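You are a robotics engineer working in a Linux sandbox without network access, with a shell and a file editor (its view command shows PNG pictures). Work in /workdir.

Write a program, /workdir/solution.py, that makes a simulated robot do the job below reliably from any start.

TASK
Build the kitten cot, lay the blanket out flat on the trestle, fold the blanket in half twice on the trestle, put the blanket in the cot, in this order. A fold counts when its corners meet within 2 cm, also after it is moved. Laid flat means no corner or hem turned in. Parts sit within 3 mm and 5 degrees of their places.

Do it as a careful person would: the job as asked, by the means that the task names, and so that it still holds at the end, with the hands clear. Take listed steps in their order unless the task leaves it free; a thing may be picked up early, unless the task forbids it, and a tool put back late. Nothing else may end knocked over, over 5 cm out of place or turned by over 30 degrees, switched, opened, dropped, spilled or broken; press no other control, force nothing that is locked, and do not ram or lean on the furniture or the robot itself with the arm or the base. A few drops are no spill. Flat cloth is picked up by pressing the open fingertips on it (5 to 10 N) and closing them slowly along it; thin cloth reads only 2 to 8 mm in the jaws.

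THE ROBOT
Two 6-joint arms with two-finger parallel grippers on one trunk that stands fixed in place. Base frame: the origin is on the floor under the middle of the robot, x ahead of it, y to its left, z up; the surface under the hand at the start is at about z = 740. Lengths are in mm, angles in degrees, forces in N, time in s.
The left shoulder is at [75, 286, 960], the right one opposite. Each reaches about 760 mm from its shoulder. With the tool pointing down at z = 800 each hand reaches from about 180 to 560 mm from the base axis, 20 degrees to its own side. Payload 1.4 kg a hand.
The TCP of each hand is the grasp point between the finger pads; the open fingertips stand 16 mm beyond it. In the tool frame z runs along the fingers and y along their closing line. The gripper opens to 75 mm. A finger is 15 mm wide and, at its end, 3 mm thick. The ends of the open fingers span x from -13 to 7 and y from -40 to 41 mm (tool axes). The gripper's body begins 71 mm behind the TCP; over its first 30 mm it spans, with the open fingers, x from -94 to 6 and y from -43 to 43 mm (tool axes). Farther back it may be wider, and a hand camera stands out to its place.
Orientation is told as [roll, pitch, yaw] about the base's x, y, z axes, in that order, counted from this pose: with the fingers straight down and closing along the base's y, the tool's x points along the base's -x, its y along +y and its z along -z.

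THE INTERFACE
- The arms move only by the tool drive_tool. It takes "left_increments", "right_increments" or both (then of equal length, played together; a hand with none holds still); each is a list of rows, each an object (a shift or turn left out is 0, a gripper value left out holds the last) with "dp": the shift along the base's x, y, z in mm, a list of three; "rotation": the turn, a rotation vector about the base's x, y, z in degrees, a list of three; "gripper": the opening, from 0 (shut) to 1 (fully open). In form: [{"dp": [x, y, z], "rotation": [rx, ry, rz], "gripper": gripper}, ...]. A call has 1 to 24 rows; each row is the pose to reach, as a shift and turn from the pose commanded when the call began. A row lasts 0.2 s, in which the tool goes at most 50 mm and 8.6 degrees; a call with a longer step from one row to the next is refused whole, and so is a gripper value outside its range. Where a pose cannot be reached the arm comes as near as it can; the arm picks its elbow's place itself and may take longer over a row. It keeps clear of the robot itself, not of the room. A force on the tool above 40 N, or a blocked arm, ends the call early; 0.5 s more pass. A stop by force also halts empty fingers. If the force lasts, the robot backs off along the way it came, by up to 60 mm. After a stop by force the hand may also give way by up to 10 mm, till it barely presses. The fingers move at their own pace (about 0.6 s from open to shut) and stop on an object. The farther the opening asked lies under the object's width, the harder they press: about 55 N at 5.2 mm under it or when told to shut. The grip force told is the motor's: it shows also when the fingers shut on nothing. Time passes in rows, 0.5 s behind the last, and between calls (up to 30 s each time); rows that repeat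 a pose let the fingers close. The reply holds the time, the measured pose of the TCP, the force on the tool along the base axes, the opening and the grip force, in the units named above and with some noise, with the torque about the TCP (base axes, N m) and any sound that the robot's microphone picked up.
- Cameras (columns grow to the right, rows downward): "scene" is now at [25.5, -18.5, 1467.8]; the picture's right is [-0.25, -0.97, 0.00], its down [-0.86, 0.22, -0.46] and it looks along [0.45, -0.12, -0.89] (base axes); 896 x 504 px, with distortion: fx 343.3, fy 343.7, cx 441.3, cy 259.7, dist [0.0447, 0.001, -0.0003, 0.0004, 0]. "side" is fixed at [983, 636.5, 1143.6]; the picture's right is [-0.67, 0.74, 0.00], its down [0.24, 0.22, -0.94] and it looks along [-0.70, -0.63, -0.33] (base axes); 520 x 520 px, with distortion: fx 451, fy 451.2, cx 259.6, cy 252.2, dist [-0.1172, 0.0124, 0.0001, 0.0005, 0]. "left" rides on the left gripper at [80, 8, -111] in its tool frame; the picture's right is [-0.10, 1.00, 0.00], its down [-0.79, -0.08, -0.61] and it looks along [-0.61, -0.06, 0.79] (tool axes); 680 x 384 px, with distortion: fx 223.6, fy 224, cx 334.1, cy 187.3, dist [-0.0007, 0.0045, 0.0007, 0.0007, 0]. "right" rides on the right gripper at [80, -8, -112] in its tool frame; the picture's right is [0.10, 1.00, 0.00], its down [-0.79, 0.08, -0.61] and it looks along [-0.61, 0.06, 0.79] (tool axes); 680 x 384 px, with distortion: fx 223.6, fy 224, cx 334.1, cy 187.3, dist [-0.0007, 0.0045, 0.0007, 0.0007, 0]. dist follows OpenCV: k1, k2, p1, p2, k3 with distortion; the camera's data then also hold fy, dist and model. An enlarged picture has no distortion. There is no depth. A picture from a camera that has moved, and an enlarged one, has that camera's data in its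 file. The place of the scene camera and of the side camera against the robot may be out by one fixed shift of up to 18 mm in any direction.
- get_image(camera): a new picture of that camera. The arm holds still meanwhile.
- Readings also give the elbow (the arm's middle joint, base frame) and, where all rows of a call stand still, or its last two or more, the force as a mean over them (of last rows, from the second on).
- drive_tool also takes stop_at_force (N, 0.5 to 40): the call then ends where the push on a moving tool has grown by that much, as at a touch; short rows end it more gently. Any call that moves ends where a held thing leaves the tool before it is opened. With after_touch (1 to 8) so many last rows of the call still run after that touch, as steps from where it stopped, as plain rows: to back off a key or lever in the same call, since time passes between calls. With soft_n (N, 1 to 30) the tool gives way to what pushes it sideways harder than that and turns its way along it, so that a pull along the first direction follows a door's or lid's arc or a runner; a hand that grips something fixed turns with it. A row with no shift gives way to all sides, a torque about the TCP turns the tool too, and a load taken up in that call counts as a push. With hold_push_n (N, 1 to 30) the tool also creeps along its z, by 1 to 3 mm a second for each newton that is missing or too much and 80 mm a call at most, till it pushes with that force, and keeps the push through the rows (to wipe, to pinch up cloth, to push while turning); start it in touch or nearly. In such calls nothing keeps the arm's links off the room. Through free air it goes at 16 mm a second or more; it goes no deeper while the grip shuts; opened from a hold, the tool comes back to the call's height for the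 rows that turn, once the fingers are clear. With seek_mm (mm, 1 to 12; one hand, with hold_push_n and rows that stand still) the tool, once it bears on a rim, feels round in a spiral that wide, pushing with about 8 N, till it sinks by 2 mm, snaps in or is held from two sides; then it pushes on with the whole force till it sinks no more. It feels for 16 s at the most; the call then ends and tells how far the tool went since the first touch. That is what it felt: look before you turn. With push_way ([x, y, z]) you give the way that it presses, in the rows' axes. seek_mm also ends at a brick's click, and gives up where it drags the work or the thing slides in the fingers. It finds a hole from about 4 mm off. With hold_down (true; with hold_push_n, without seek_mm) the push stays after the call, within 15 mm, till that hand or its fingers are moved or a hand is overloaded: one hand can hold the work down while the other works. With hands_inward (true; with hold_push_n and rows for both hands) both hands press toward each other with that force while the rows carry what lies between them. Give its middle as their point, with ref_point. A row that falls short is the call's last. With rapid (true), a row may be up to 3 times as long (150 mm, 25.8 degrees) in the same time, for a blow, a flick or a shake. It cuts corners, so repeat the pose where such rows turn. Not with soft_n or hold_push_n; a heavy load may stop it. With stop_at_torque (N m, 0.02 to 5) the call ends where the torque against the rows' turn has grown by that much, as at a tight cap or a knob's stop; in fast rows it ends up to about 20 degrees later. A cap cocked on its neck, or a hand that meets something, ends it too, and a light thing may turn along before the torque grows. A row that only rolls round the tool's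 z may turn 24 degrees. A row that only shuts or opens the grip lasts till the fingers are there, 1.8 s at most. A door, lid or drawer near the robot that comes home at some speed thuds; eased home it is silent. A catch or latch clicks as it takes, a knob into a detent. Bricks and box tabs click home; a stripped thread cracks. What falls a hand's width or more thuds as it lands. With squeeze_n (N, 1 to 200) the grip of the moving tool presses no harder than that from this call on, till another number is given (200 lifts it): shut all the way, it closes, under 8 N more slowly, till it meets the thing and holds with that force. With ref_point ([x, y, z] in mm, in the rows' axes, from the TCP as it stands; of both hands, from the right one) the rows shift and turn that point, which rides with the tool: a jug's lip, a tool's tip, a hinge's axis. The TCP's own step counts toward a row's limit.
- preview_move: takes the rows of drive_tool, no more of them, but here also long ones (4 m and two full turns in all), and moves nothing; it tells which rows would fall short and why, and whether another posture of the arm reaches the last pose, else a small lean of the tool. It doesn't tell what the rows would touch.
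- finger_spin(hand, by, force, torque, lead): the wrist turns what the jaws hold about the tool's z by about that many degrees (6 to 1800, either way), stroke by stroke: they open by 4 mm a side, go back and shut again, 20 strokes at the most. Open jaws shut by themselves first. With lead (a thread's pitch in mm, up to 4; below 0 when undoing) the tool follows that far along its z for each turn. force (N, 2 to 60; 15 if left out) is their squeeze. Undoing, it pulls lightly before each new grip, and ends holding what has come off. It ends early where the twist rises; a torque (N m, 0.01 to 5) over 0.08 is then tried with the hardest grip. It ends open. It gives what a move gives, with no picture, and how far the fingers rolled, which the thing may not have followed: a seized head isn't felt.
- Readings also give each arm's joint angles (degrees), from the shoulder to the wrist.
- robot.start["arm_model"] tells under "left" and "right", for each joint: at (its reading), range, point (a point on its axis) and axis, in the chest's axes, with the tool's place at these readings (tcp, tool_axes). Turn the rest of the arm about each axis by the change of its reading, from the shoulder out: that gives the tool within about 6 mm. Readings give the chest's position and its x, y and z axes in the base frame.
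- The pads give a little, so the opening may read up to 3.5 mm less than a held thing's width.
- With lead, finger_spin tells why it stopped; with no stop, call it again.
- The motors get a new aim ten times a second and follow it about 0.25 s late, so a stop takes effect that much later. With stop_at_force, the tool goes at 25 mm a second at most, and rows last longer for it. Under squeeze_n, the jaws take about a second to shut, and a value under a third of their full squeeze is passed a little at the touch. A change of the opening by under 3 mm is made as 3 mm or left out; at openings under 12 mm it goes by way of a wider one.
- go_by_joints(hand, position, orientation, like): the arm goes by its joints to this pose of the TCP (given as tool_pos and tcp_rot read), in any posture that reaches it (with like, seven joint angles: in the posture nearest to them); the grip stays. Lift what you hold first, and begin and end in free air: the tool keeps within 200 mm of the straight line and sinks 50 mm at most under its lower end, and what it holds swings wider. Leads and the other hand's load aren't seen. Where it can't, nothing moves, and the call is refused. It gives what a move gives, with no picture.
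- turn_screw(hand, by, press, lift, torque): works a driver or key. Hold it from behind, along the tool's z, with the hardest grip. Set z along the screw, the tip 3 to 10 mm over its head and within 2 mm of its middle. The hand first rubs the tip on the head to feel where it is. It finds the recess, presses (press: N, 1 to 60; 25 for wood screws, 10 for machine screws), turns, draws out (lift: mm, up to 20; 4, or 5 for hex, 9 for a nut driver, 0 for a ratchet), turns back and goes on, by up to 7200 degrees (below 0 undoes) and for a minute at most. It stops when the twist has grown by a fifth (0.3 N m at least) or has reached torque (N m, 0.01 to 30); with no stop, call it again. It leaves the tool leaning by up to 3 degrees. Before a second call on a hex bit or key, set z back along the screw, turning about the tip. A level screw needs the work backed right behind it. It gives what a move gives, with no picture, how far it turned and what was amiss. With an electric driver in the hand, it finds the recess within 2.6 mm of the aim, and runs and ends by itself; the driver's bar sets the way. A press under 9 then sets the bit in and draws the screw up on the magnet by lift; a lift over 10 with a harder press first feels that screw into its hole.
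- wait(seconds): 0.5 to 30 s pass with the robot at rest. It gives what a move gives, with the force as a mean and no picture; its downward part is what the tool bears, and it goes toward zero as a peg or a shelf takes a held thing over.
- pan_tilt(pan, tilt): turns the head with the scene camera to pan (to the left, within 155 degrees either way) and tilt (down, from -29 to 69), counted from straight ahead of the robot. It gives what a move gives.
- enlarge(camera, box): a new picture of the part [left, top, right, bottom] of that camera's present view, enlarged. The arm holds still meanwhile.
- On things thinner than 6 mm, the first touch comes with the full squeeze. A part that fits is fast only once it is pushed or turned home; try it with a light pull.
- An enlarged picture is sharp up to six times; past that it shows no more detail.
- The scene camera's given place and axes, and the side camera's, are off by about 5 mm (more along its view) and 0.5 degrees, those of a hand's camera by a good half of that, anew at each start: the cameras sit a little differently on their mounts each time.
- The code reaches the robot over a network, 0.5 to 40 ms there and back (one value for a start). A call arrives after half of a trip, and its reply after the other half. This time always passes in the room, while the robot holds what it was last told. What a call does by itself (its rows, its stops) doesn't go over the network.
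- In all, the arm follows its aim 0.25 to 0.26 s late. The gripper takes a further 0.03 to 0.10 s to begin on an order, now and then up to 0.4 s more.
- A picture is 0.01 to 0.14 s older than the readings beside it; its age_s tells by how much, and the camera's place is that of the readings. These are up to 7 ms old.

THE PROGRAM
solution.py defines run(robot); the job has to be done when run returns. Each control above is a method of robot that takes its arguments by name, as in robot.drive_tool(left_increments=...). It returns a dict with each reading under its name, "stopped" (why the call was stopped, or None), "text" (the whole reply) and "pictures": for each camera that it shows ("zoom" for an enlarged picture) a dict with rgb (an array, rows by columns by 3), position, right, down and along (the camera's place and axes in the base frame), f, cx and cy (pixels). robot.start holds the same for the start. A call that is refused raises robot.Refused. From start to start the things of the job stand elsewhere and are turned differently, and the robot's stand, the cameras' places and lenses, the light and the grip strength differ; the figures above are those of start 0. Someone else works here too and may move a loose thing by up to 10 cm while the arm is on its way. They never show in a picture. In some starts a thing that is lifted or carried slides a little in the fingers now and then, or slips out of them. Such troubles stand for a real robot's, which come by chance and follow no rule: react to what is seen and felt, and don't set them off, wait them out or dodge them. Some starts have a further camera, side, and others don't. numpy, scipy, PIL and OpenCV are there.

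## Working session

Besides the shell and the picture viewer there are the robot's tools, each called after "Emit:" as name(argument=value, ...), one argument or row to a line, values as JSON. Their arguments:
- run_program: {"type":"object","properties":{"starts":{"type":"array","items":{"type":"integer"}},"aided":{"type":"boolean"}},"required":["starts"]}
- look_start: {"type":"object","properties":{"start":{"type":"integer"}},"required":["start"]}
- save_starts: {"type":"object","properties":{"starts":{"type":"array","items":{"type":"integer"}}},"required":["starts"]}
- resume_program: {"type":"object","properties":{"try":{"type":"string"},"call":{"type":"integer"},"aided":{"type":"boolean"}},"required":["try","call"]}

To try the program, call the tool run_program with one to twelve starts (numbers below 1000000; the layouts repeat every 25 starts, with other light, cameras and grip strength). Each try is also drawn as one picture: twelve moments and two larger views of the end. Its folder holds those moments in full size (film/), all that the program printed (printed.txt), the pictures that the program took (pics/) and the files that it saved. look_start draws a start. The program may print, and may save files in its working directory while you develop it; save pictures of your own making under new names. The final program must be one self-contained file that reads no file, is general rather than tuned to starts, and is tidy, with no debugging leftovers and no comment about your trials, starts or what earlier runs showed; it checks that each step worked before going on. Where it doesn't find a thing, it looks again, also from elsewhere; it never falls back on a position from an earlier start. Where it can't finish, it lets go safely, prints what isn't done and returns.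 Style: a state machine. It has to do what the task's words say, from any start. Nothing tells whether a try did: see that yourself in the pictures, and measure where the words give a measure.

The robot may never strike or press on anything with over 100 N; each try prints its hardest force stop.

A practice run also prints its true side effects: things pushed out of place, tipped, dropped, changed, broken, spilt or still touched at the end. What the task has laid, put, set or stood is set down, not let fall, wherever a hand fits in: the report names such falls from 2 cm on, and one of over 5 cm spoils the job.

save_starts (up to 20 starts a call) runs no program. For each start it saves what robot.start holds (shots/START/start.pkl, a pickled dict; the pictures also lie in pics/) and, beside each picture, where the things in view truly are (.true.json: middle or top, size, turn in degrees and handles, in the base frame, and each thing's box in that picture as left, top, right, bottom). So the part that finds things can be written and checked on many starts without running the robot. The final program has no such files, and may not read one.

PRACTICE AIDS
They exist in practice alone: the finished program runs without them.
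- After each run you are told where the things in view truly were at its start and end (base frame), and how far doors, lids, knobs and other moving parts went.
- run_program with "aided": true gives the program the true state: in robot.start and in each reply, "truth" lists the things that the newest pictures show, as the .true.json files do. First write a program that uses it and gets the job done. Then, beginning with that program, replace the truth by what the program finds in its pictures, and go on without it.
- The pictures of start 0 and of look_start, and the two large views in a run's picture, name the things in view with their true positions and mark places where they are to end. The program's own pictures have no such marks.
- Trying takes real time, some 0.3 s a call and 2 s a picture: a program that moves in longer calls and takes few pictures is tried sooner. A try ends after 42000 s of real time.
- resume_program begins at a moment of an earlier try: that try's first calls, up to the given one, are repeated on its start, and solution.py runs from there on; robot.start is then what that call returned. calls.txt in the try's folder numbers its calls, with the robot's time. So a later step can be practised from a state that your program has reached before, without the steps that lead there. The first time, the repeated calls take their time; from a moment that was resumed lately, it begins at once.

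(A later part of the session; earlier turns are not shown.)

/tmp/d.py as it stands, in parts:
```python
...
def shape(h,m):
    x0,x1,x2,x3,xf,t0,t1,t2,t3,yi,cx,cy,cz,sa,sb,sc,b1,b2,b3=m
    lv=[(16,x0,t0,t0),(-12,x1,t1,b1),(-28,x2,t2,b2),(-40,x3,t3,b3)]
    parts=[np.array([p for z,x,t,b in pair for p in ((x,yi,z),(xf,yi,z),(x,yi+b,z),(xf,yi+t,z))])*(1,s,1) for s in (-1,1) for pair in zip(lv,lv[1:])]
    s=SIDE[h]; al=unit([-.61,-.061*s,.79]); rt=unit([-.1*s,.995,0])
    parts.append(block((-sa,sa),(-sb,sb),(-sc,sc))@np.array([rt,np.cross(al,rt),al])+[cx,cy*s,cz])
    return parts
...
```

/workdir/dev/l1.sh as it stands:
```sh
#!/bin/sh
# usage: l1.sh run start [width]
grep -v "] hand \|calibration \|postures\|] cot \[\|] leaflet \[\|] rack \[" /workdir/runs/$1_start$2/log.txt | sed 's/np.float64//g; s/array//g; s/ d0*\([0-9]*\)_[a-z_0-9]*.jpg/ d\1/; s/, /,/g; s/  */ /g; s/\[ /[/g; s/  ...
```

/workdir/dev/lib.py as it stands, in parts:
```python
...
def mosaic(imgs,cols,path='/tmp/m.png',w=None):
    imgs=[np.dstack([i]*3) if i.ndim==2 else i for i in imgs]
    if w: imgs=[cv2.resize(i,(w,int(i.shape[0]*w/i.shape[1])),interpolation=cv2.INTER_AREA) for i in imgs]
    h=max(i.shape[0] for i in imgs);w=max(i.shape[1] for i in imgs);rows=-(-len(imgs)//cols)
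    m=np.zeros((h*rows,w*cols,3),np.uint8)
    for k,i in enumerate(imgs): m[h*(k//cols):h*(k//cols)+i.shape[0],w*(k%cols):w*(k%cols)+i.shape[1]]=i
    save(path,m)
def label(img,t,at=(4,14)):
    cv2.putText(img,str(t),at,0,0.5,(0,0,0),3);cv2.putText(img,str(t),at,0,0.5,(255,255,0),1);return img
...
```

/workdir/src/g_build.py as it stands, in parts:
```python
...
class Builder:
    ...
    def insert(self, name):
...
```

Emit:
run_program(
  starts=[0,1,2,4,5,7,10,13,15,16,19,21],
  aided=true,
)

```text
start 0: the program ran to its end; ended at 299 s after 190 calls; force stops 0; side effects: none; picture: runs/017_start0/film.png
truly, at the start (base frame, mm): headboard middle [354.0, 291.0, 820.0], turned 15.0 degrees; footboard middle [367.0, 243.0, 781.0], turned 15.0 degrees; blanket middle [349.0, -56.0, 763.0], its own corners [[323.0, 18.0, 747.0], [434.0, 46.0, 752.0], [327.0, -59.0, 794.0], [191.0, -143.0, 743.0]], 22% lying open; trestle top [530.0, 0.0, 740.0], turned -90.0 degrees; cot top [385.0, -420.0, 768.0], turned -90.0 degrees; board rack middle [361.0, 267.0, 753.0], turned 15.0 degrees; kitten cot middle [385.0, -420.0, 782.0], turned -90.0 degrees
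truly, at the end (base frame, mm): headboard middle [548.0, -519.0, 843.0], turned -90.0 degrees; footboard middle [204.0, -519.0, 803.0], turned -90.0 degrees; blanket middle [387.0, -227.0, 768.0], its own corners [[386.0, -78.0, 750.0], [507.0, -129.0, 743.0], [353.0, -141.0, 779.0], [363.0, -145.0, 800.0]], 19% lying open; trestle top [530.0, 0.0, 740.0], turned -90.0 degrees; cot top [376.0, -520.0, 768.0], turned -90.0 degrees; cot leaflet middle [740.0, 116.0, 873.0], turned -100.0 degrees; board rack middle [360.0, 267.0, 753.0], turned 15.0 degrees; kitten cot middle [376.0, -520.0, 782.0], turned -90.0 degrees

start 1: the program ran to its end; ended at 326 s after 201 calls; force stops 0; side effects: none; picture: runs/017_start1/film.png
truly, at the start (base frame, mm): headboard middle [470.0, 336.0, 820.0], turned 25.0 degrees; footboard middle [492.0, 290.0, 781.0], turned 25.0 degrees; blanket middle [458.0, -65.0, 763.0], its own corners [[430.0, 16.0, 743.0], [577.0, 16.0, 752.0], [407.0, -172.0, 749.0], [282.0, -104.0, 743.0]], 25% lying open; trestle top [580.0, -50.0, 740.0], turned -90.0 degrees; cot top [435.0, -470.0, 768.0], turned -90.0 degrees; board rack middle [481.0, 313.0, 753.0], turned 25.0 degrees; kitten cot middle [435.0, -470.0, 782.0], turned -90.0 degrees
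truly, at the end (base frame, mm): headboard middle [589.0, -509.0, 843.0], turned -89.0 degrees; footboard middle [244.0, -514.0, 803.0], turned -89.0 degrees; blanket middle [416.0, -136.0, 766.0], its own corners [[438.0, 75.0, 743.0], [511.0, -67.0, 776.0], [356.0, -114.0, 797.0], [337.0, -144.0, 743.0]], 20% lying open; trestle top [580.0, -50.0, 740.0], turned -90.0 degrees; cot top [416.0, -512.0, 768.0], turned -89.0 degrees; board rack middle [480.0, 313.0, 753.0], turned 26.0 degrees; kitten cot middle [416.0, -512.0, 782.0], turned -89.0 degrees; cot leaflet middle [759.0, -4.0, 873.0], turned -89.0 degrees

start 2: the program ran to its end; ended at 337 s after 221 calls; force stops 1, the hardest at 75 N; side effects: none; picture: runs/017_start2/film.png
truly, at the start (base frame, mm): headboard middle [417.0, 280.0, 820.0], turned 17.0 degrees; footboard middle [431.0, 232.0, 781.0], turned 17.0 degrees; blanket middle [506.0, -104.0, 765.0], its own corners [[486.0, -22.0, 744.0], [596.0, -6.0, 753.0], [450.0, -110.0, 793.0], [344.0, -177.0, 743.0]], 21% lying open; trestle top [630.0, -100.0, 740.0], turned -90.0 degrees; cot top [485.0, -520.0, 768.0], turned -90.0 degrees; board rack middle [424.0, 256.0, 753.0], turned 17.0 degrees
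truly, at the end (base frame, mm): headboard middle [705.0, -587.0, 843.0], turned -90.0 degrees; footboard middle [361.0, -590.0, 803.0], turned -89.0 degrees; blanket middle [371.0, -263.0, 739.0], its own corners [[231.0, -46.0, 661.0], [485.0, -10.0, 743.0], [514.0, -502.0, 743.0], [201.0, -496.0, 700.0]], 71% lying open; trestle top [630.0, -100.0, 740.0], turned -90.0 degrees; cot top [533.0, -588.0, 768.0], turned -90.0 degrees; cot leaflet middle [838.0, 120.0, 873.0], turned -78.0 degrees; board rack middle [422.0, 254.0, 753.0], turned 16.0 degrees; kitten cot middle [533.0, -588.0, 782.0], turned -90.0 degrees

start 4: the program ran to its end; ended at 491 s after 280 calls; force stops 0; side effects: none; picture: runs/017_start4/film.png
truly, at the start (base frame, mm): headboard middle [493.0, 247.0, 820.0], turned -26.0 degrees; footboard middle [471.0, 202.0, 781.0], turned -26.0 degrees; blanket middle [419.0, -7.0, 761.0], its own corners [[394.0, 79.0, 743.0], [541.0, 69.0, 753.0], [489.0, -196.0, 743.0], [244.0, -32.0, 743.0]], 30% lying open; trestle top [580.0, -50.0, 740.0], turned -90.0 degrees; cot top [435.0, -470.0, 768.0], turned -90.0 degrees; board rack middle [482.0, 224.0, 753.0], turned -26.0 degrees; kitten cot middle [435.0, -470.0, 782.0], turned -90.0 degrees
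truly, at the end (base frame, mm): headboard middle [580.0, -569.0, 843.0], turned -90.0 degrees; footboard middle [236.0, -568.0, 803.0], turned -90.0 degrees; blanket middle [337.0, -77.0, 750.0], its own corners [[236.0, -367.0, 754.0], [332.0, -23.0, 769.0], [571.0, 135.0, 744.0], [231.0, 105.0, 763.0]], 44% lying open; trestle top [580.0, -50.0, 740.0], turned -90.0 degrees; cot top [408.0, -569.0, 768.0], turned -90.0 degrees; kitten cot middle [408.0, -569.0, 782.0], turned -90.0 degrees; board rack middle [481.0, 223.0, 753.0], turned -26.0 degrees

start 5: the program ran to its end; ended at 438 s after 246 calls; force stops 0; side effects: none; picture: runs/017_start5/film.png
truly, at the start (base frame, mm): headboard middle [437.0, 333.0, 820.0], turned 25.0 degrees; footboard middle [459.0, 287.0, 781.0], turned 25.0 degrees; blanket middle [459.0, 56.0, 764.0], its own corners [[414.0, 122.0, 743.0], [558.0, 147.0, 755.0], [442.0, 23.0, 809.0], [294.0, -7.0, 743.0]], 24% lying open; trestle top [580.0, 50.0, 740.0], turned -90.0 degrees; cot top [435.0, -370.0, 768.0], turned -90.0 degrees; board rack middle [448.0, 310.0, 753.0], turned 25.0 degrees; kitten cot middle [435.0, -370.0, 782.0], turned -90.0 degrees
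truly, at the end (base frame, mm): headboard middle [674.0, -483.0, 843.0], turned -92.0 degrees; footboard middle [329.0, -470.0, 803.0], turned -92.0 degrees; blanket middle [406.0, -66.0, 744.0], its own corners [[223.0, 191.0, 743.0], [571.0, 196.0, 745.0], [600.0, -317.0, 743.0], [263.0, -243.0, 743.0]], 91% lying open; trestle top [580.0, 50.0, 740.0], turned -90.0 degrees; cot top [501.0, -476.0, 768.0], turned -92.0 degrees; board rack middle [446.0, 312.0, 753.0], turned 25.0 degrees; kitten cot middle [501.0, -476.0, 782.0], turned -92.0 degrees

start 7: the program ran to its end; ended at 354 s after 217 calls; force stops 0; side effects: kb blanket is still touched; picture: runs/017_start7/film.png
truly, at the start (base frame, mm): headboard middle [397.0, 224.0, 820.0], turned -14.0 degrees; footboard middle [384.0, 175.0, 781.0], turned -14.0 degrees; blanket middle [460.0, -151.0, 763.0], its own corners [[419.0, -65.0, 760.0], [515.0, -27.0, 756.0], [447.0, -177.0, 804.0], [308.0, -254.0, 743.0]], 24% lying open; trestle top [580.0, -150.0, 740.0], turned -90.0 degrees; cot top [435.0, -570.0, 768.0], turned -90.0 degrees; board rack middle [391.0, 199.0, 753.0], turned -14.0 degrees; kitten cot middle [435.0, -570.0, 782.0], turned -90.0 degrees
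truly, at the end (base frame, mm): headboard middle [612.0, -635.0, 843.0], turned -92.0 degrees; footboard middle [267.0, -624.0, 803.0], turned -92.0 degrees; blanket middle [447.0, -146.0, 762.0], its own corners [[389.0, 122.0, 748.0], [581.0, 14.0, 910.0], [593.0, -395.0, 743.0], [340.0, -390.0, 751.0]], 71% lying open; trestle top [580.0, -150.0, 740.0], turned -90.0 degrees; cot top [439.0, -630.0, 768.0], turned -92.0 degrees; kitten cot middle [439.0, -630.0, 782.0], turned -92.0 degrees; cot leaflet middle [810.0, -32.0, 873.0], turned -90.0 degrees; board rack middle [391.0, 199.0, 753.0], turned -14.0 degrees

start 10: the program ran to its end; ended at 479 s after 283 calls; force stops 0; side effects: none; picture: runs/017_start10/film.png
truly, at the start (base frame, mm): headboard middle [463.0, 463.0, 820.0], turned -6.0 degrees; footboard middle [457.0, 413.0, 781.0], turned -6.0 degrees; blanket middle [383.0, -77.0, 764.0], its own corners [[328.0, -23.0, 744.0], [468.0, 27.0, 755.0], [359.0, -96.0, 789.0], [228.0, -168.0, 743.0]], 23% lying open; trestle top [530.0, 0.0, 740.0], turned -90.0 degrees; cot top [385.0, -420.0, 768.0], turned -90.0 degrees; board rack middle [460.0, 438.0, 753.0], turned -6.0 degrees; kitten cot middle [385.0, -420.0, 782.0], turned -90.0 degrees
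truly, at the end (base frame, mm): headboard middle [540.0, -518.0, 843.0], turned -90.0 degrees; footboard middle [196.0, -514.0, 803.0], turned -91.0 degrees; blanket middle [420.0, -73.0, 745.0], its own corners [[206.0, 153.0, 749.0], [564.0, 193.0, 745.0], [561.0, -321.0, 743.0], [223.0, -270.0, 748.0]], 84% lying open; trestle top [530.0, 0.0, 740.0], turned -90.0 degrees; cot top [368.0, -517.0, 768.0], turned -91.0 degrees; kitten cot middle [368.0, -517.0, 782.0], turned -91.0 degrees; board rack middle [460.0, 436.0, 753.0], turned -6.0 degrees; cot leaflet middle [717.0, 134.0, 873.0], turned -75.0 degrees

start 13: the program ran to its end; ended at 355 s after 215 calls; force stops 0; side effects: none; picture: runs/017_start13/film.png
truly, at the start (base frame, mm): headboard middle [379.0, 435.0, 820.0], turned 20.0 degrees; footboard middle [396.0, 388.0, 781.0], turned 20.0 degrees; blanket middle [426.0, 14.0, 764.0], its own corners [[366.0, 67.0, 743.0], [500.0, 126.0, 754.0], [414.0, -8.0, 799.0], [269.0, -83.0, 743.0]], 23% lying open; trestle top [580.0, 50.0, 740.0], turned -90.0 degrees; cot top [435.0, -370.0, 768.0], turned -90.0 degrees; board rack middle [387.0, 411.0, 753.0], turned 20.0 degrees; kitten cot middle [435.0, -370.0, 782.0], turned -90.0 degrees
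truly, at the end (base frame, mm): headboard middle [647.0, -460.0, 843.0], turned -89.0 degrees; footboard middle [303.0, -468.0, 803.0], turned -89.0 degrees; blanket middle [394.0, 1.0, 744.0], its own corners [[543.0, 272.0, 743.0], [285.0, 228.0, 748.0], [287.0, -261.0, 755.0], [599.0, -241.0, 743.0]], 84% lying open; trestle top [580.0, 50.0, 740.0], turned -90.0 degrees; cot top [474.0, -464.0, 768.0], turned -89.0 degrees; board rack middle [387.0, 411.0, 753.0], turned 20.0 degrees; kitten cot middle [474.0, -464.0, 782.0], turned -89.0 degrees; cot leaflet middle [755.0, 17.0, 873.0], turned -80.0 degrees

start 15: the program ran to its end; ended at 48 s after 26 calls; force stops 0; side effects: kb head is still touched; picture: runs/017_start15/film.png
truly, at the start (base frame, mm): headboard middle [535.0, 315.0, 820.0], turned -15.0 degrees; footboard middle [522.0, 266.0, 781.0], turned -15.0 degrees; blanket middle [447.0, -144.0, 764.0], its own corners [[411.0, -68.0, 752.0], [541.0, -49.0, 754.0], [413.0, -164.0, 788.0], [279.0, -216.0, 743.0]], 22% lying open; trestle top [630.0, -100.0, 740.0], turned -90.0 degrees; cot top [485.0, -520.0, 768.0], turned -90.0 degrees; board rack middle [529.0, 290.0, 753.0], turned -15.0 degrees; kitten cot middle [485.0, -520.0, 782.0], turned -90.0 degrees
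truly, at the end (base frame, mm): headboard middle [447.0, 188.0, 1041.0], turned 21.0 degrees; footboard middle [522.0, 266.0, 781.0], turned -15.0 degrees; blanket middle [447.0, -144.0, 764.0], its own corners [[411.0, -68.0, 752.0], [541.0, -49.0, 754.0], [413.0, -164.0, 788.0], [279.0, -216.0, 743.0]], 22% lying open; trestle top [630.0, -100.0, 740.0], turned -90.0 degrees; cot top [470.0, -575.0, 768.0], turned -77.0 degrees; board rack middle [529.0, 290.0, 753.0], turned -15.0 degrees

start 16: the program ran to its end; ended at 174 s after 116 calls; force stops 1, the hardest at 42 N; side effects: kb foot is still touched; picture: runs/017_start16/film.png
truly, at the start (base frame, mm): headboard middle [420.0, 360.0, 820.0], turned -15.0 degrees; footboard middle [408.0, 312.0, 781.0], turned -15.0 degrees; blanket middle [416.0, 75.0, 765.0], its own corners [[394.0, 155.0, 743.0], [506.0, 173.0, 753.0], [376.0, 68.0, 774.0], [251.0, 5.0, 743.0]], 22% lying open; trestle top [580.0, 50.0, 740.0], turned -90.0 degrees; cot top [435.0, -370.0, 768.0], turned -90.0 degrees; board rack middle [414.0, 336.0, 753.0], turned -15.0 degrees; kitten cot middle [435.0, -370.0, 782.0], turned -90.0 degrees
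truly, at the end (base frame, mm): headboard middle [595.0, -396.0, 843.0], turned -73.0 degrees; footboard middle [270.0, -515.0, 834.0], turned -75.0 degrees; blanket middle [416.0, 75.0, 765.0], its own corners [[394.0, 155.0, 743.0], [506.0, 173.0, 753.0], [376.0, 68.0, 774.0], [251.0, 5.0, 743.0]], 22% lying open; trestle top [580.0, 50.0, 740.0], turned -90.0 degrees; cot top [430.0, -448.0, 768.0], turned -73.0 degrees; kitten cot middle [430.0, -448.0, 782.0], turned -73.0 degrees

start 19: the program ran to its end; ended at 482 s after 273 calls; force stops 0; side effects: none; picture: runs/017_start19/film.png
truly, at the start (base frame, mm): headboard middle [404.0, 193.0, 820.0], turned -30.0 degrees; footboard middle [379.0, 150.0, 781.0], turned -30.0 degrees; blanket middle [399.0, -301.0, 765.0], its own corners [[341.0, -238.0, 743.0], [469.0, -193.0, 751.0], [357.0, -332.0, 790.0], [229.0, -377.0, 746.0]], 21% lying open; trestle top [580.0, -250.0, 740.0], turned -90.0 degrees; cot top [435.0, -670.0, 768.0], turned -90.0 degrees; board rack middle [392.0, 171.0, 753.0], turned -30.0 degrees
truly, at the end (base frame, mm): headboard middle [602.0, -667.0, 843.0], turned -86.0 degrees; footboard middle [259.0, -692.0, 803.0], turned -86.0 degrees; blanket middle [340.0, -203.0, 750.0], its own corners [[573.0, -117.0, 743.0], [236.0, 74.0, 743.0], [271.0, -335.0, 743.0], [233.0, -468.0, 743.0]], 51% lying open; trestle top [580.0, -250.0, 740.0], turned -90.0 degrees; cot top [430.0, -678.0, 768.0], turned -86.0 degrees; board rack middle [391.0, 171.0, 753.0], turned -30.0 degrees; kitten cot middle [430.0, -678.0, 782.0], turned -86.0 degrees

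start 21: the program ran to its end; ended at 378 s after 223 calls; force stops 0; side effects: none; picture: runs/017_start21/film.png
truly, at the start (base frame, mm): headboard middle [464.0, 150.0, 820.0], turned -9.0 degrees; footboard middle [457.0, 101.0, 781.0], turned -9.0 degrees; blanket middle [431.0, -139.0, 764.0], its own corners [[373.0, -85.0, 743.0], [509.0, -31.0, 755.0], [413.0, -155.0, 803.0], [275.0, -238.0, 743.0]], 22% lying open; trestle top [580.0, -150.0, 740.0], turned -90.0 degrees; cot top [435.0, -570.0, 768.0], turned -90.0 degrees; board rack middle [460.0, 125.0, 753.0], turned -9.0 degrees; kitten cot middle [435.0, -570.0, 782.0], turned -90.0 degrees
truly, at the end (base frame, mm): headboard middle [589.0, -669.0, 843.0], turned -90.0 degrees; footboard middle [245.0, -667.0, 803.0], turned -91.0 degrees; blanket middle [323.0, -200.0, 753.0], its own corners [[370.0, -51.0, 754.0], [478.0, 12.0, 750.0], [471.0, -155.0, 743.0], [278.0, -470.0, 743.0]], 38% lying open; trestle top [580.0, -150.0, 740.0], turned -90.0 degrees; cot top [416.0, -669.0, 768.0], turned -90.0 degrees; board rack middle [460.0, 124.0, 753.0], turned -9.0 degrees; kitten cot middle [416.0, -669.0, 782.0], turned -90.0 degrees
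```

```bash
cd /workdir; cat > dev/cl.sh <<'E'
#!/bin/sh
# summary per start
for d in /workdir/runs/$1_*; do echo -n "${d##*start}: "; awk '/\] drag/{printf "D "} /\] fetch/{printf "| F%s ", substr($6,1,1)} /\] meeting/{printf "M "} /\] state/{printf "s"} /\] seat/{printf " seat %.1f/%.1f ", $5,$6} /\] blanket/{printf "b%d ", $5*100} /\] pinched/{printf "P "} /\] taut/{printf "T%d ", $6} /\] laid/{printf "LAY "} /^FLAT|^STATE|^FOLD/{printf "%s ", $0} /EXC|TROUBLE/{gsub(/the commanded pose is now the measured one|a move was stopped: |\(the readings.*stop\)|\x27/,""); gsub(/, /,","); printf "<%s> ", substr($0,1,170)} END{print ""}' $d/log.txt; done
E
sh dev/cl.sh 017
```

```text
0: D | Fl M sssss seat 0.7/0.3 D | Fl M ssss seat 3.8/1.0 D b24 P b41 P b41 P b41 <TROUBLE stopped in row 10 (left hand): the held thing left the tool;  [(spread,214),(open_out,168),(grab,132),(pinch,81),(move,141),(play,111),(_send,137)]> b19 <TROUBLE it fell short [(spread,214),(open_out,166),(grab,132),(pinch,73),(move,141),(play,111),(_send,137)]> b19 <TROUBLE it fell short [(spread,214),(open_out,166),(grab,132),(pinch,73),(move,141),(play,111),(_send,137)]> b19 FLAT False 
1: D | Fl M ssss seat 0.5/0.3 D | Fl M sssss seat 5.9/0.6 D b26 P b35 <TROUBLE stopped in row 10 (left hand): the held thing left the tool;  [(spread,214),(open_out,168),(grab,132),(pinch,81),(move,141),(play,111),(_send,137)]> b21 P b21 P b21 P <TROUBLE the fingers got no hold of the blanket [(spread,214),(open_out,166),(grab,135)]> b21 <TROUBLE stopped in row 10 (left hand): the held thing left the tool;  [(spread,214),(open_out,166),(grab,132),(pinch,81),(move,141),(play,111),(_send,137)]> b21 FLAT False 
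10: D | Fl M sssss seat 0.9/0.3 D | Fl M ssss seat 3.7/0.5 D b25 P b50 P T461 b25 P T497 LAY b68 P b57 P T633 b38 P T470 LAY b40 P b38 P T626 b40 P T437 LAY b87 FLAT False 
13: D | Fl M ssss seat 0.7/0.3 | Fl M ssss seat 7.8/1.6 D b26 P b46 P T517 b36 P T477 LAY b68 P T463 LAY b88 P b98 P T501 LAY b86 FLAT False 
15: D | Fl M <EXC Trouble(it fell short) [(run,6),(build,386),(pass_on,263),(approach,98),(travel,205),(play,111),(_send,137)]> 
16: D | Fl M ssss seat 0.9/0.3 | Fl M sss<EXC Trouble(stopped in row 3 (right hand): the force on the tool passed its limit at 42 N ; ) [(run,6),(build,387),(insert,360),(slide_in,340),(bring,308),(move,141),(pla> 
19: D | Fl M sssss seat 0.2/0.3 | Fl M sssss seat 4.1/0.6 b24 P b55 P T513 b48 P T509 LAY b64 P b43 P T635 b31 P T458 LAY b79 P b49 P T625 b41 P T640 LAY b52 FLAT False 
2: D | Fl M ssss seat 0.7/0.4 | Fr sssss seat 7.3/0.6 D D b24 P b62 P T595 b33 P T470 LAY b85 P T475 LAY <TROUBLE it fell short [(spread,215),(lay_out,187),(let_go,118),(move,141),(play,111),(_send,137)]> b73 <TROUBLE stopped in row 2 (right hand): the force on the tool passed its limit at 75 N ; the commande [(spread,212),(grab,132),(pinch,81),(move,141),(play,111),(_send,137)> b71 FLAT False 
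21: D | Fr sssss seat 0.8/0.2 | Fr ssss seat 3.2/0.6 D b25 P b56 P T625 b33 P T468 LAY b90 P T465 LAY b78 P b33 P T516 b36 P T399 LAY b38 FLAT False 
4: D | Fl M ssss seat 0.6/0.3 D | Fl M ssss seat 5.1/0.6 D b31 P b50 P T632 b40 P T625 LAY b57 P b50 P T597 b38 P T414 LAY b87 P b44 P T625 b34 P T477 LAY b45 FLAT False 
5: D | Fr ssss seat 1.2/0.2 | Fl M ssss seat 4.9/2.4 D b27 P b45 P T592 b33 <TROUBLE stopped in row 10 (right hand): the held thing left the tool;  [(spread,214),(open_out,173),(grab,132),(pinch,81),(move,141),(play,111),(_send,137)]> b28 P b37 P T475 b46 P b47 P b48 P <TROUBLE the fingers got no hold of the blanket [(spread,214),(open_out,173),(grab,135)]> b49 P b28 P T586 b46 P T412 LAY b94 FLAT False 
7: D | Fl M ssss seat 0.8/0.2 | Fl M sssss seat 3.2/0.1 D b27 P b65 P T589 b35 P T457 LAY b86 P T466 LAY b79 <TROUBLE stopped in row 9 (right hand): the held thing left the tool;  [(spread,212),(grab,132),(pinch,81),(move,141),(play,111),(_send,137)]> b85 FLAT False 
```

```bash
cd /workdir && cat > dev/pics.py <<'E'
# usage: pics.py run starts kinds cols width [first last]
import sys; sys.path.insert(0,'/workdir/dev')
from lib import *
run,starts,kinds,cols,w=sys.argv[1:6]; fs=[]
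for s in starts.split(','):
    f=sorted(x for k in kinds.split(',') for x in glob.glob(f'/workdir/runs/{run}_start{s}/d*_{k}.jpg'))
    fs+=f[slice(*[int(x) if x!='-' else None for x in sys.argv[6:8]])] if len(sys.argv)>6 else f
w=int(w); ims=[]
for f in fs:
    i=np.array(Image.open(f)); k=min(w/i.shape[1],w*.5625/i.shape[0]); ims.append(label(cv2.resize(i,None,fx=k,fy=k,interpolation=cv2.INTER_AREA),f.split('start')[1][:-4]))
mosaic(ims,int(cols))
E
python3 dev/pics.py 017 13,21,7 blanket 4 470; sh dev/l1.sh 017 13 200 | sed -n '/checkpoint/,$p' | grep -v pressed
```

```text
checkpoint 137
138 186s blanket 0.26 TRUE [[366,67,743],[500,126,754],[414,-8,799],[269,-83,743]] 0.23 d23
138 186s flat [302.3 51.1 218. 186.8] 77.27 [0. 0.3 0.3 0.] 
142 202s pinched [(7.8,([279,-67,831]))] TRUE [[366,67,743],[500,126,754],[400,-30,799],[282,-82,831]] 0.25 d24
144 206s trail [371.7 135.2 1402.9] TRUE [[305,90,969],[456,148,823],[335,187,1091],[373,134,1396]] 0.11 d25
146 210s trail [383.2 -226.7 1069.3] TRUE [[274,-75,743],[459,31,743],[249,-254,780],[378,-236,1068]] 0.25 d26
147 210s blanket 0.46 TRUE [[274,-75,743],[459,31,743],[251,-264,780],[378,-236,1068]] 0.25 d27
152 226s pinched [(4.3,([462, 70,829]))] TRUE [[280,-44,743],[488,58,747],[297,-303,771],[377,-237,1067]] 0.26 d28
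155 230s taut 540.00 517.74 TRUE [[513,151,909],[527,283,1034],[503,-147,845],[520,-269,1129]] 0.14 d29
159 245s blanket 0.36 TRUE [[394,180,746],[262,191,817],[484,-151,743],[271,-228,753]] 0.34 d30
163 262s pinched [(3.1,([466,-129, 827]))] TRUE [[406,173,743],[278,219,809],[466,-141,830],[311,-224,752]] 0.36 d31
166 267s taut 500.00 477.90 TRUE [[527,215,939],[509,201,1066],[542,-244,1163],[540,-160,802]] 0.13 d32
169 268s hanging TRUE [[590,224,900],[590,198,1025],[623,-241,1122],[619,-166,754]] 0.13 d33
172 273s laid [([264,230,756]),([262,-234, 751])] TRUE [[426,272,745],[312,218,746],[267,-240,756],[600,-161,743]] 0.62 d34
175 278s blanket 0.68 TRUE [[424,274,745],[321,215,749],[288,-252,756],[600,-161,743]] 0.66 d35
175 278s flat [348.6 467.1 185.4 487.7] 47.73 [0.4 0.6 0.9 0.] 
180 298s pinched [(2.5,([416,266,827])),(5.0,([578,-136, 828]))] TRUE [[425,254,843],[341,226,777],[316,-259,756],[584,-144,833]] 0.64 d36
183 302s taut 500.00 463.82 TRUE [[529,216,1173],[596,233,799],[498,-262,799],[538,-242,1173]] 0.07 d37
186 304s hanging TRUE [[612,206,1128],[625,238,750],[599,-262,756],[623,-237,1126]] 0.08 d38
189 309s laid [([261,220,755]),([258,-221, 749])] TRUE [[267,214,774],[544,231,743],[597,-276,743],[264,-232,755]] 0.78 d39
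192 314s blanket 0.88 TRUE [[222,206,752],[544,230,743],[599,-276,743],[258,-256,760]] 0.84 d40
192 314s flat [335.4 513.9 352.6 471.2] 33.30 [0. 0.7 0.9 0.2] 
197 329s pinched [(2.8,([557,236,826])),(0.0,([585,-251, 828]))] TRUE [[240,236,745],[579,241,803],[621,-253,743],[240,-260,752]] 0.89 d41
198 329s blanket 0.98 TRUE [[240,236,745],[579,241,803],[621,-253,743],[240,-260,752]] 0.89 d42
202 337s pinched [(2.5,([602,-224, 824]))] TRUE [[241,236,745],[579,239,802],[605,-232,826],[251,-268,753]] 0.90 d43
206 342s taut 540.00 501.46 TRUE [[482,254,830],[566,229,1139],[543,-260,1172],[518,-251,806]] 0.14 d44
209 343s hanging TRUE [[537,251,792],[651,232,1096],[628,-254,1125],[596,-246,759]] 0.18 d45
212 349s laid [([260,239,755]),([264,-239, 749])] TRUE [[545,273,743],[274,232,743],[272,-253,751],[599,-241,743]] 0.83 d46
215 354s blanket 0.86 TRUE [[543,272,743],[285,228,748],[287,-261,755],[599,-241,743]] 0.84 d47
215 354s flat [346.5 514.4 307.2 501.2] 14.90 [0.7 0.7 0.8 0.5] 
FLAT False
checkpoint 215
```

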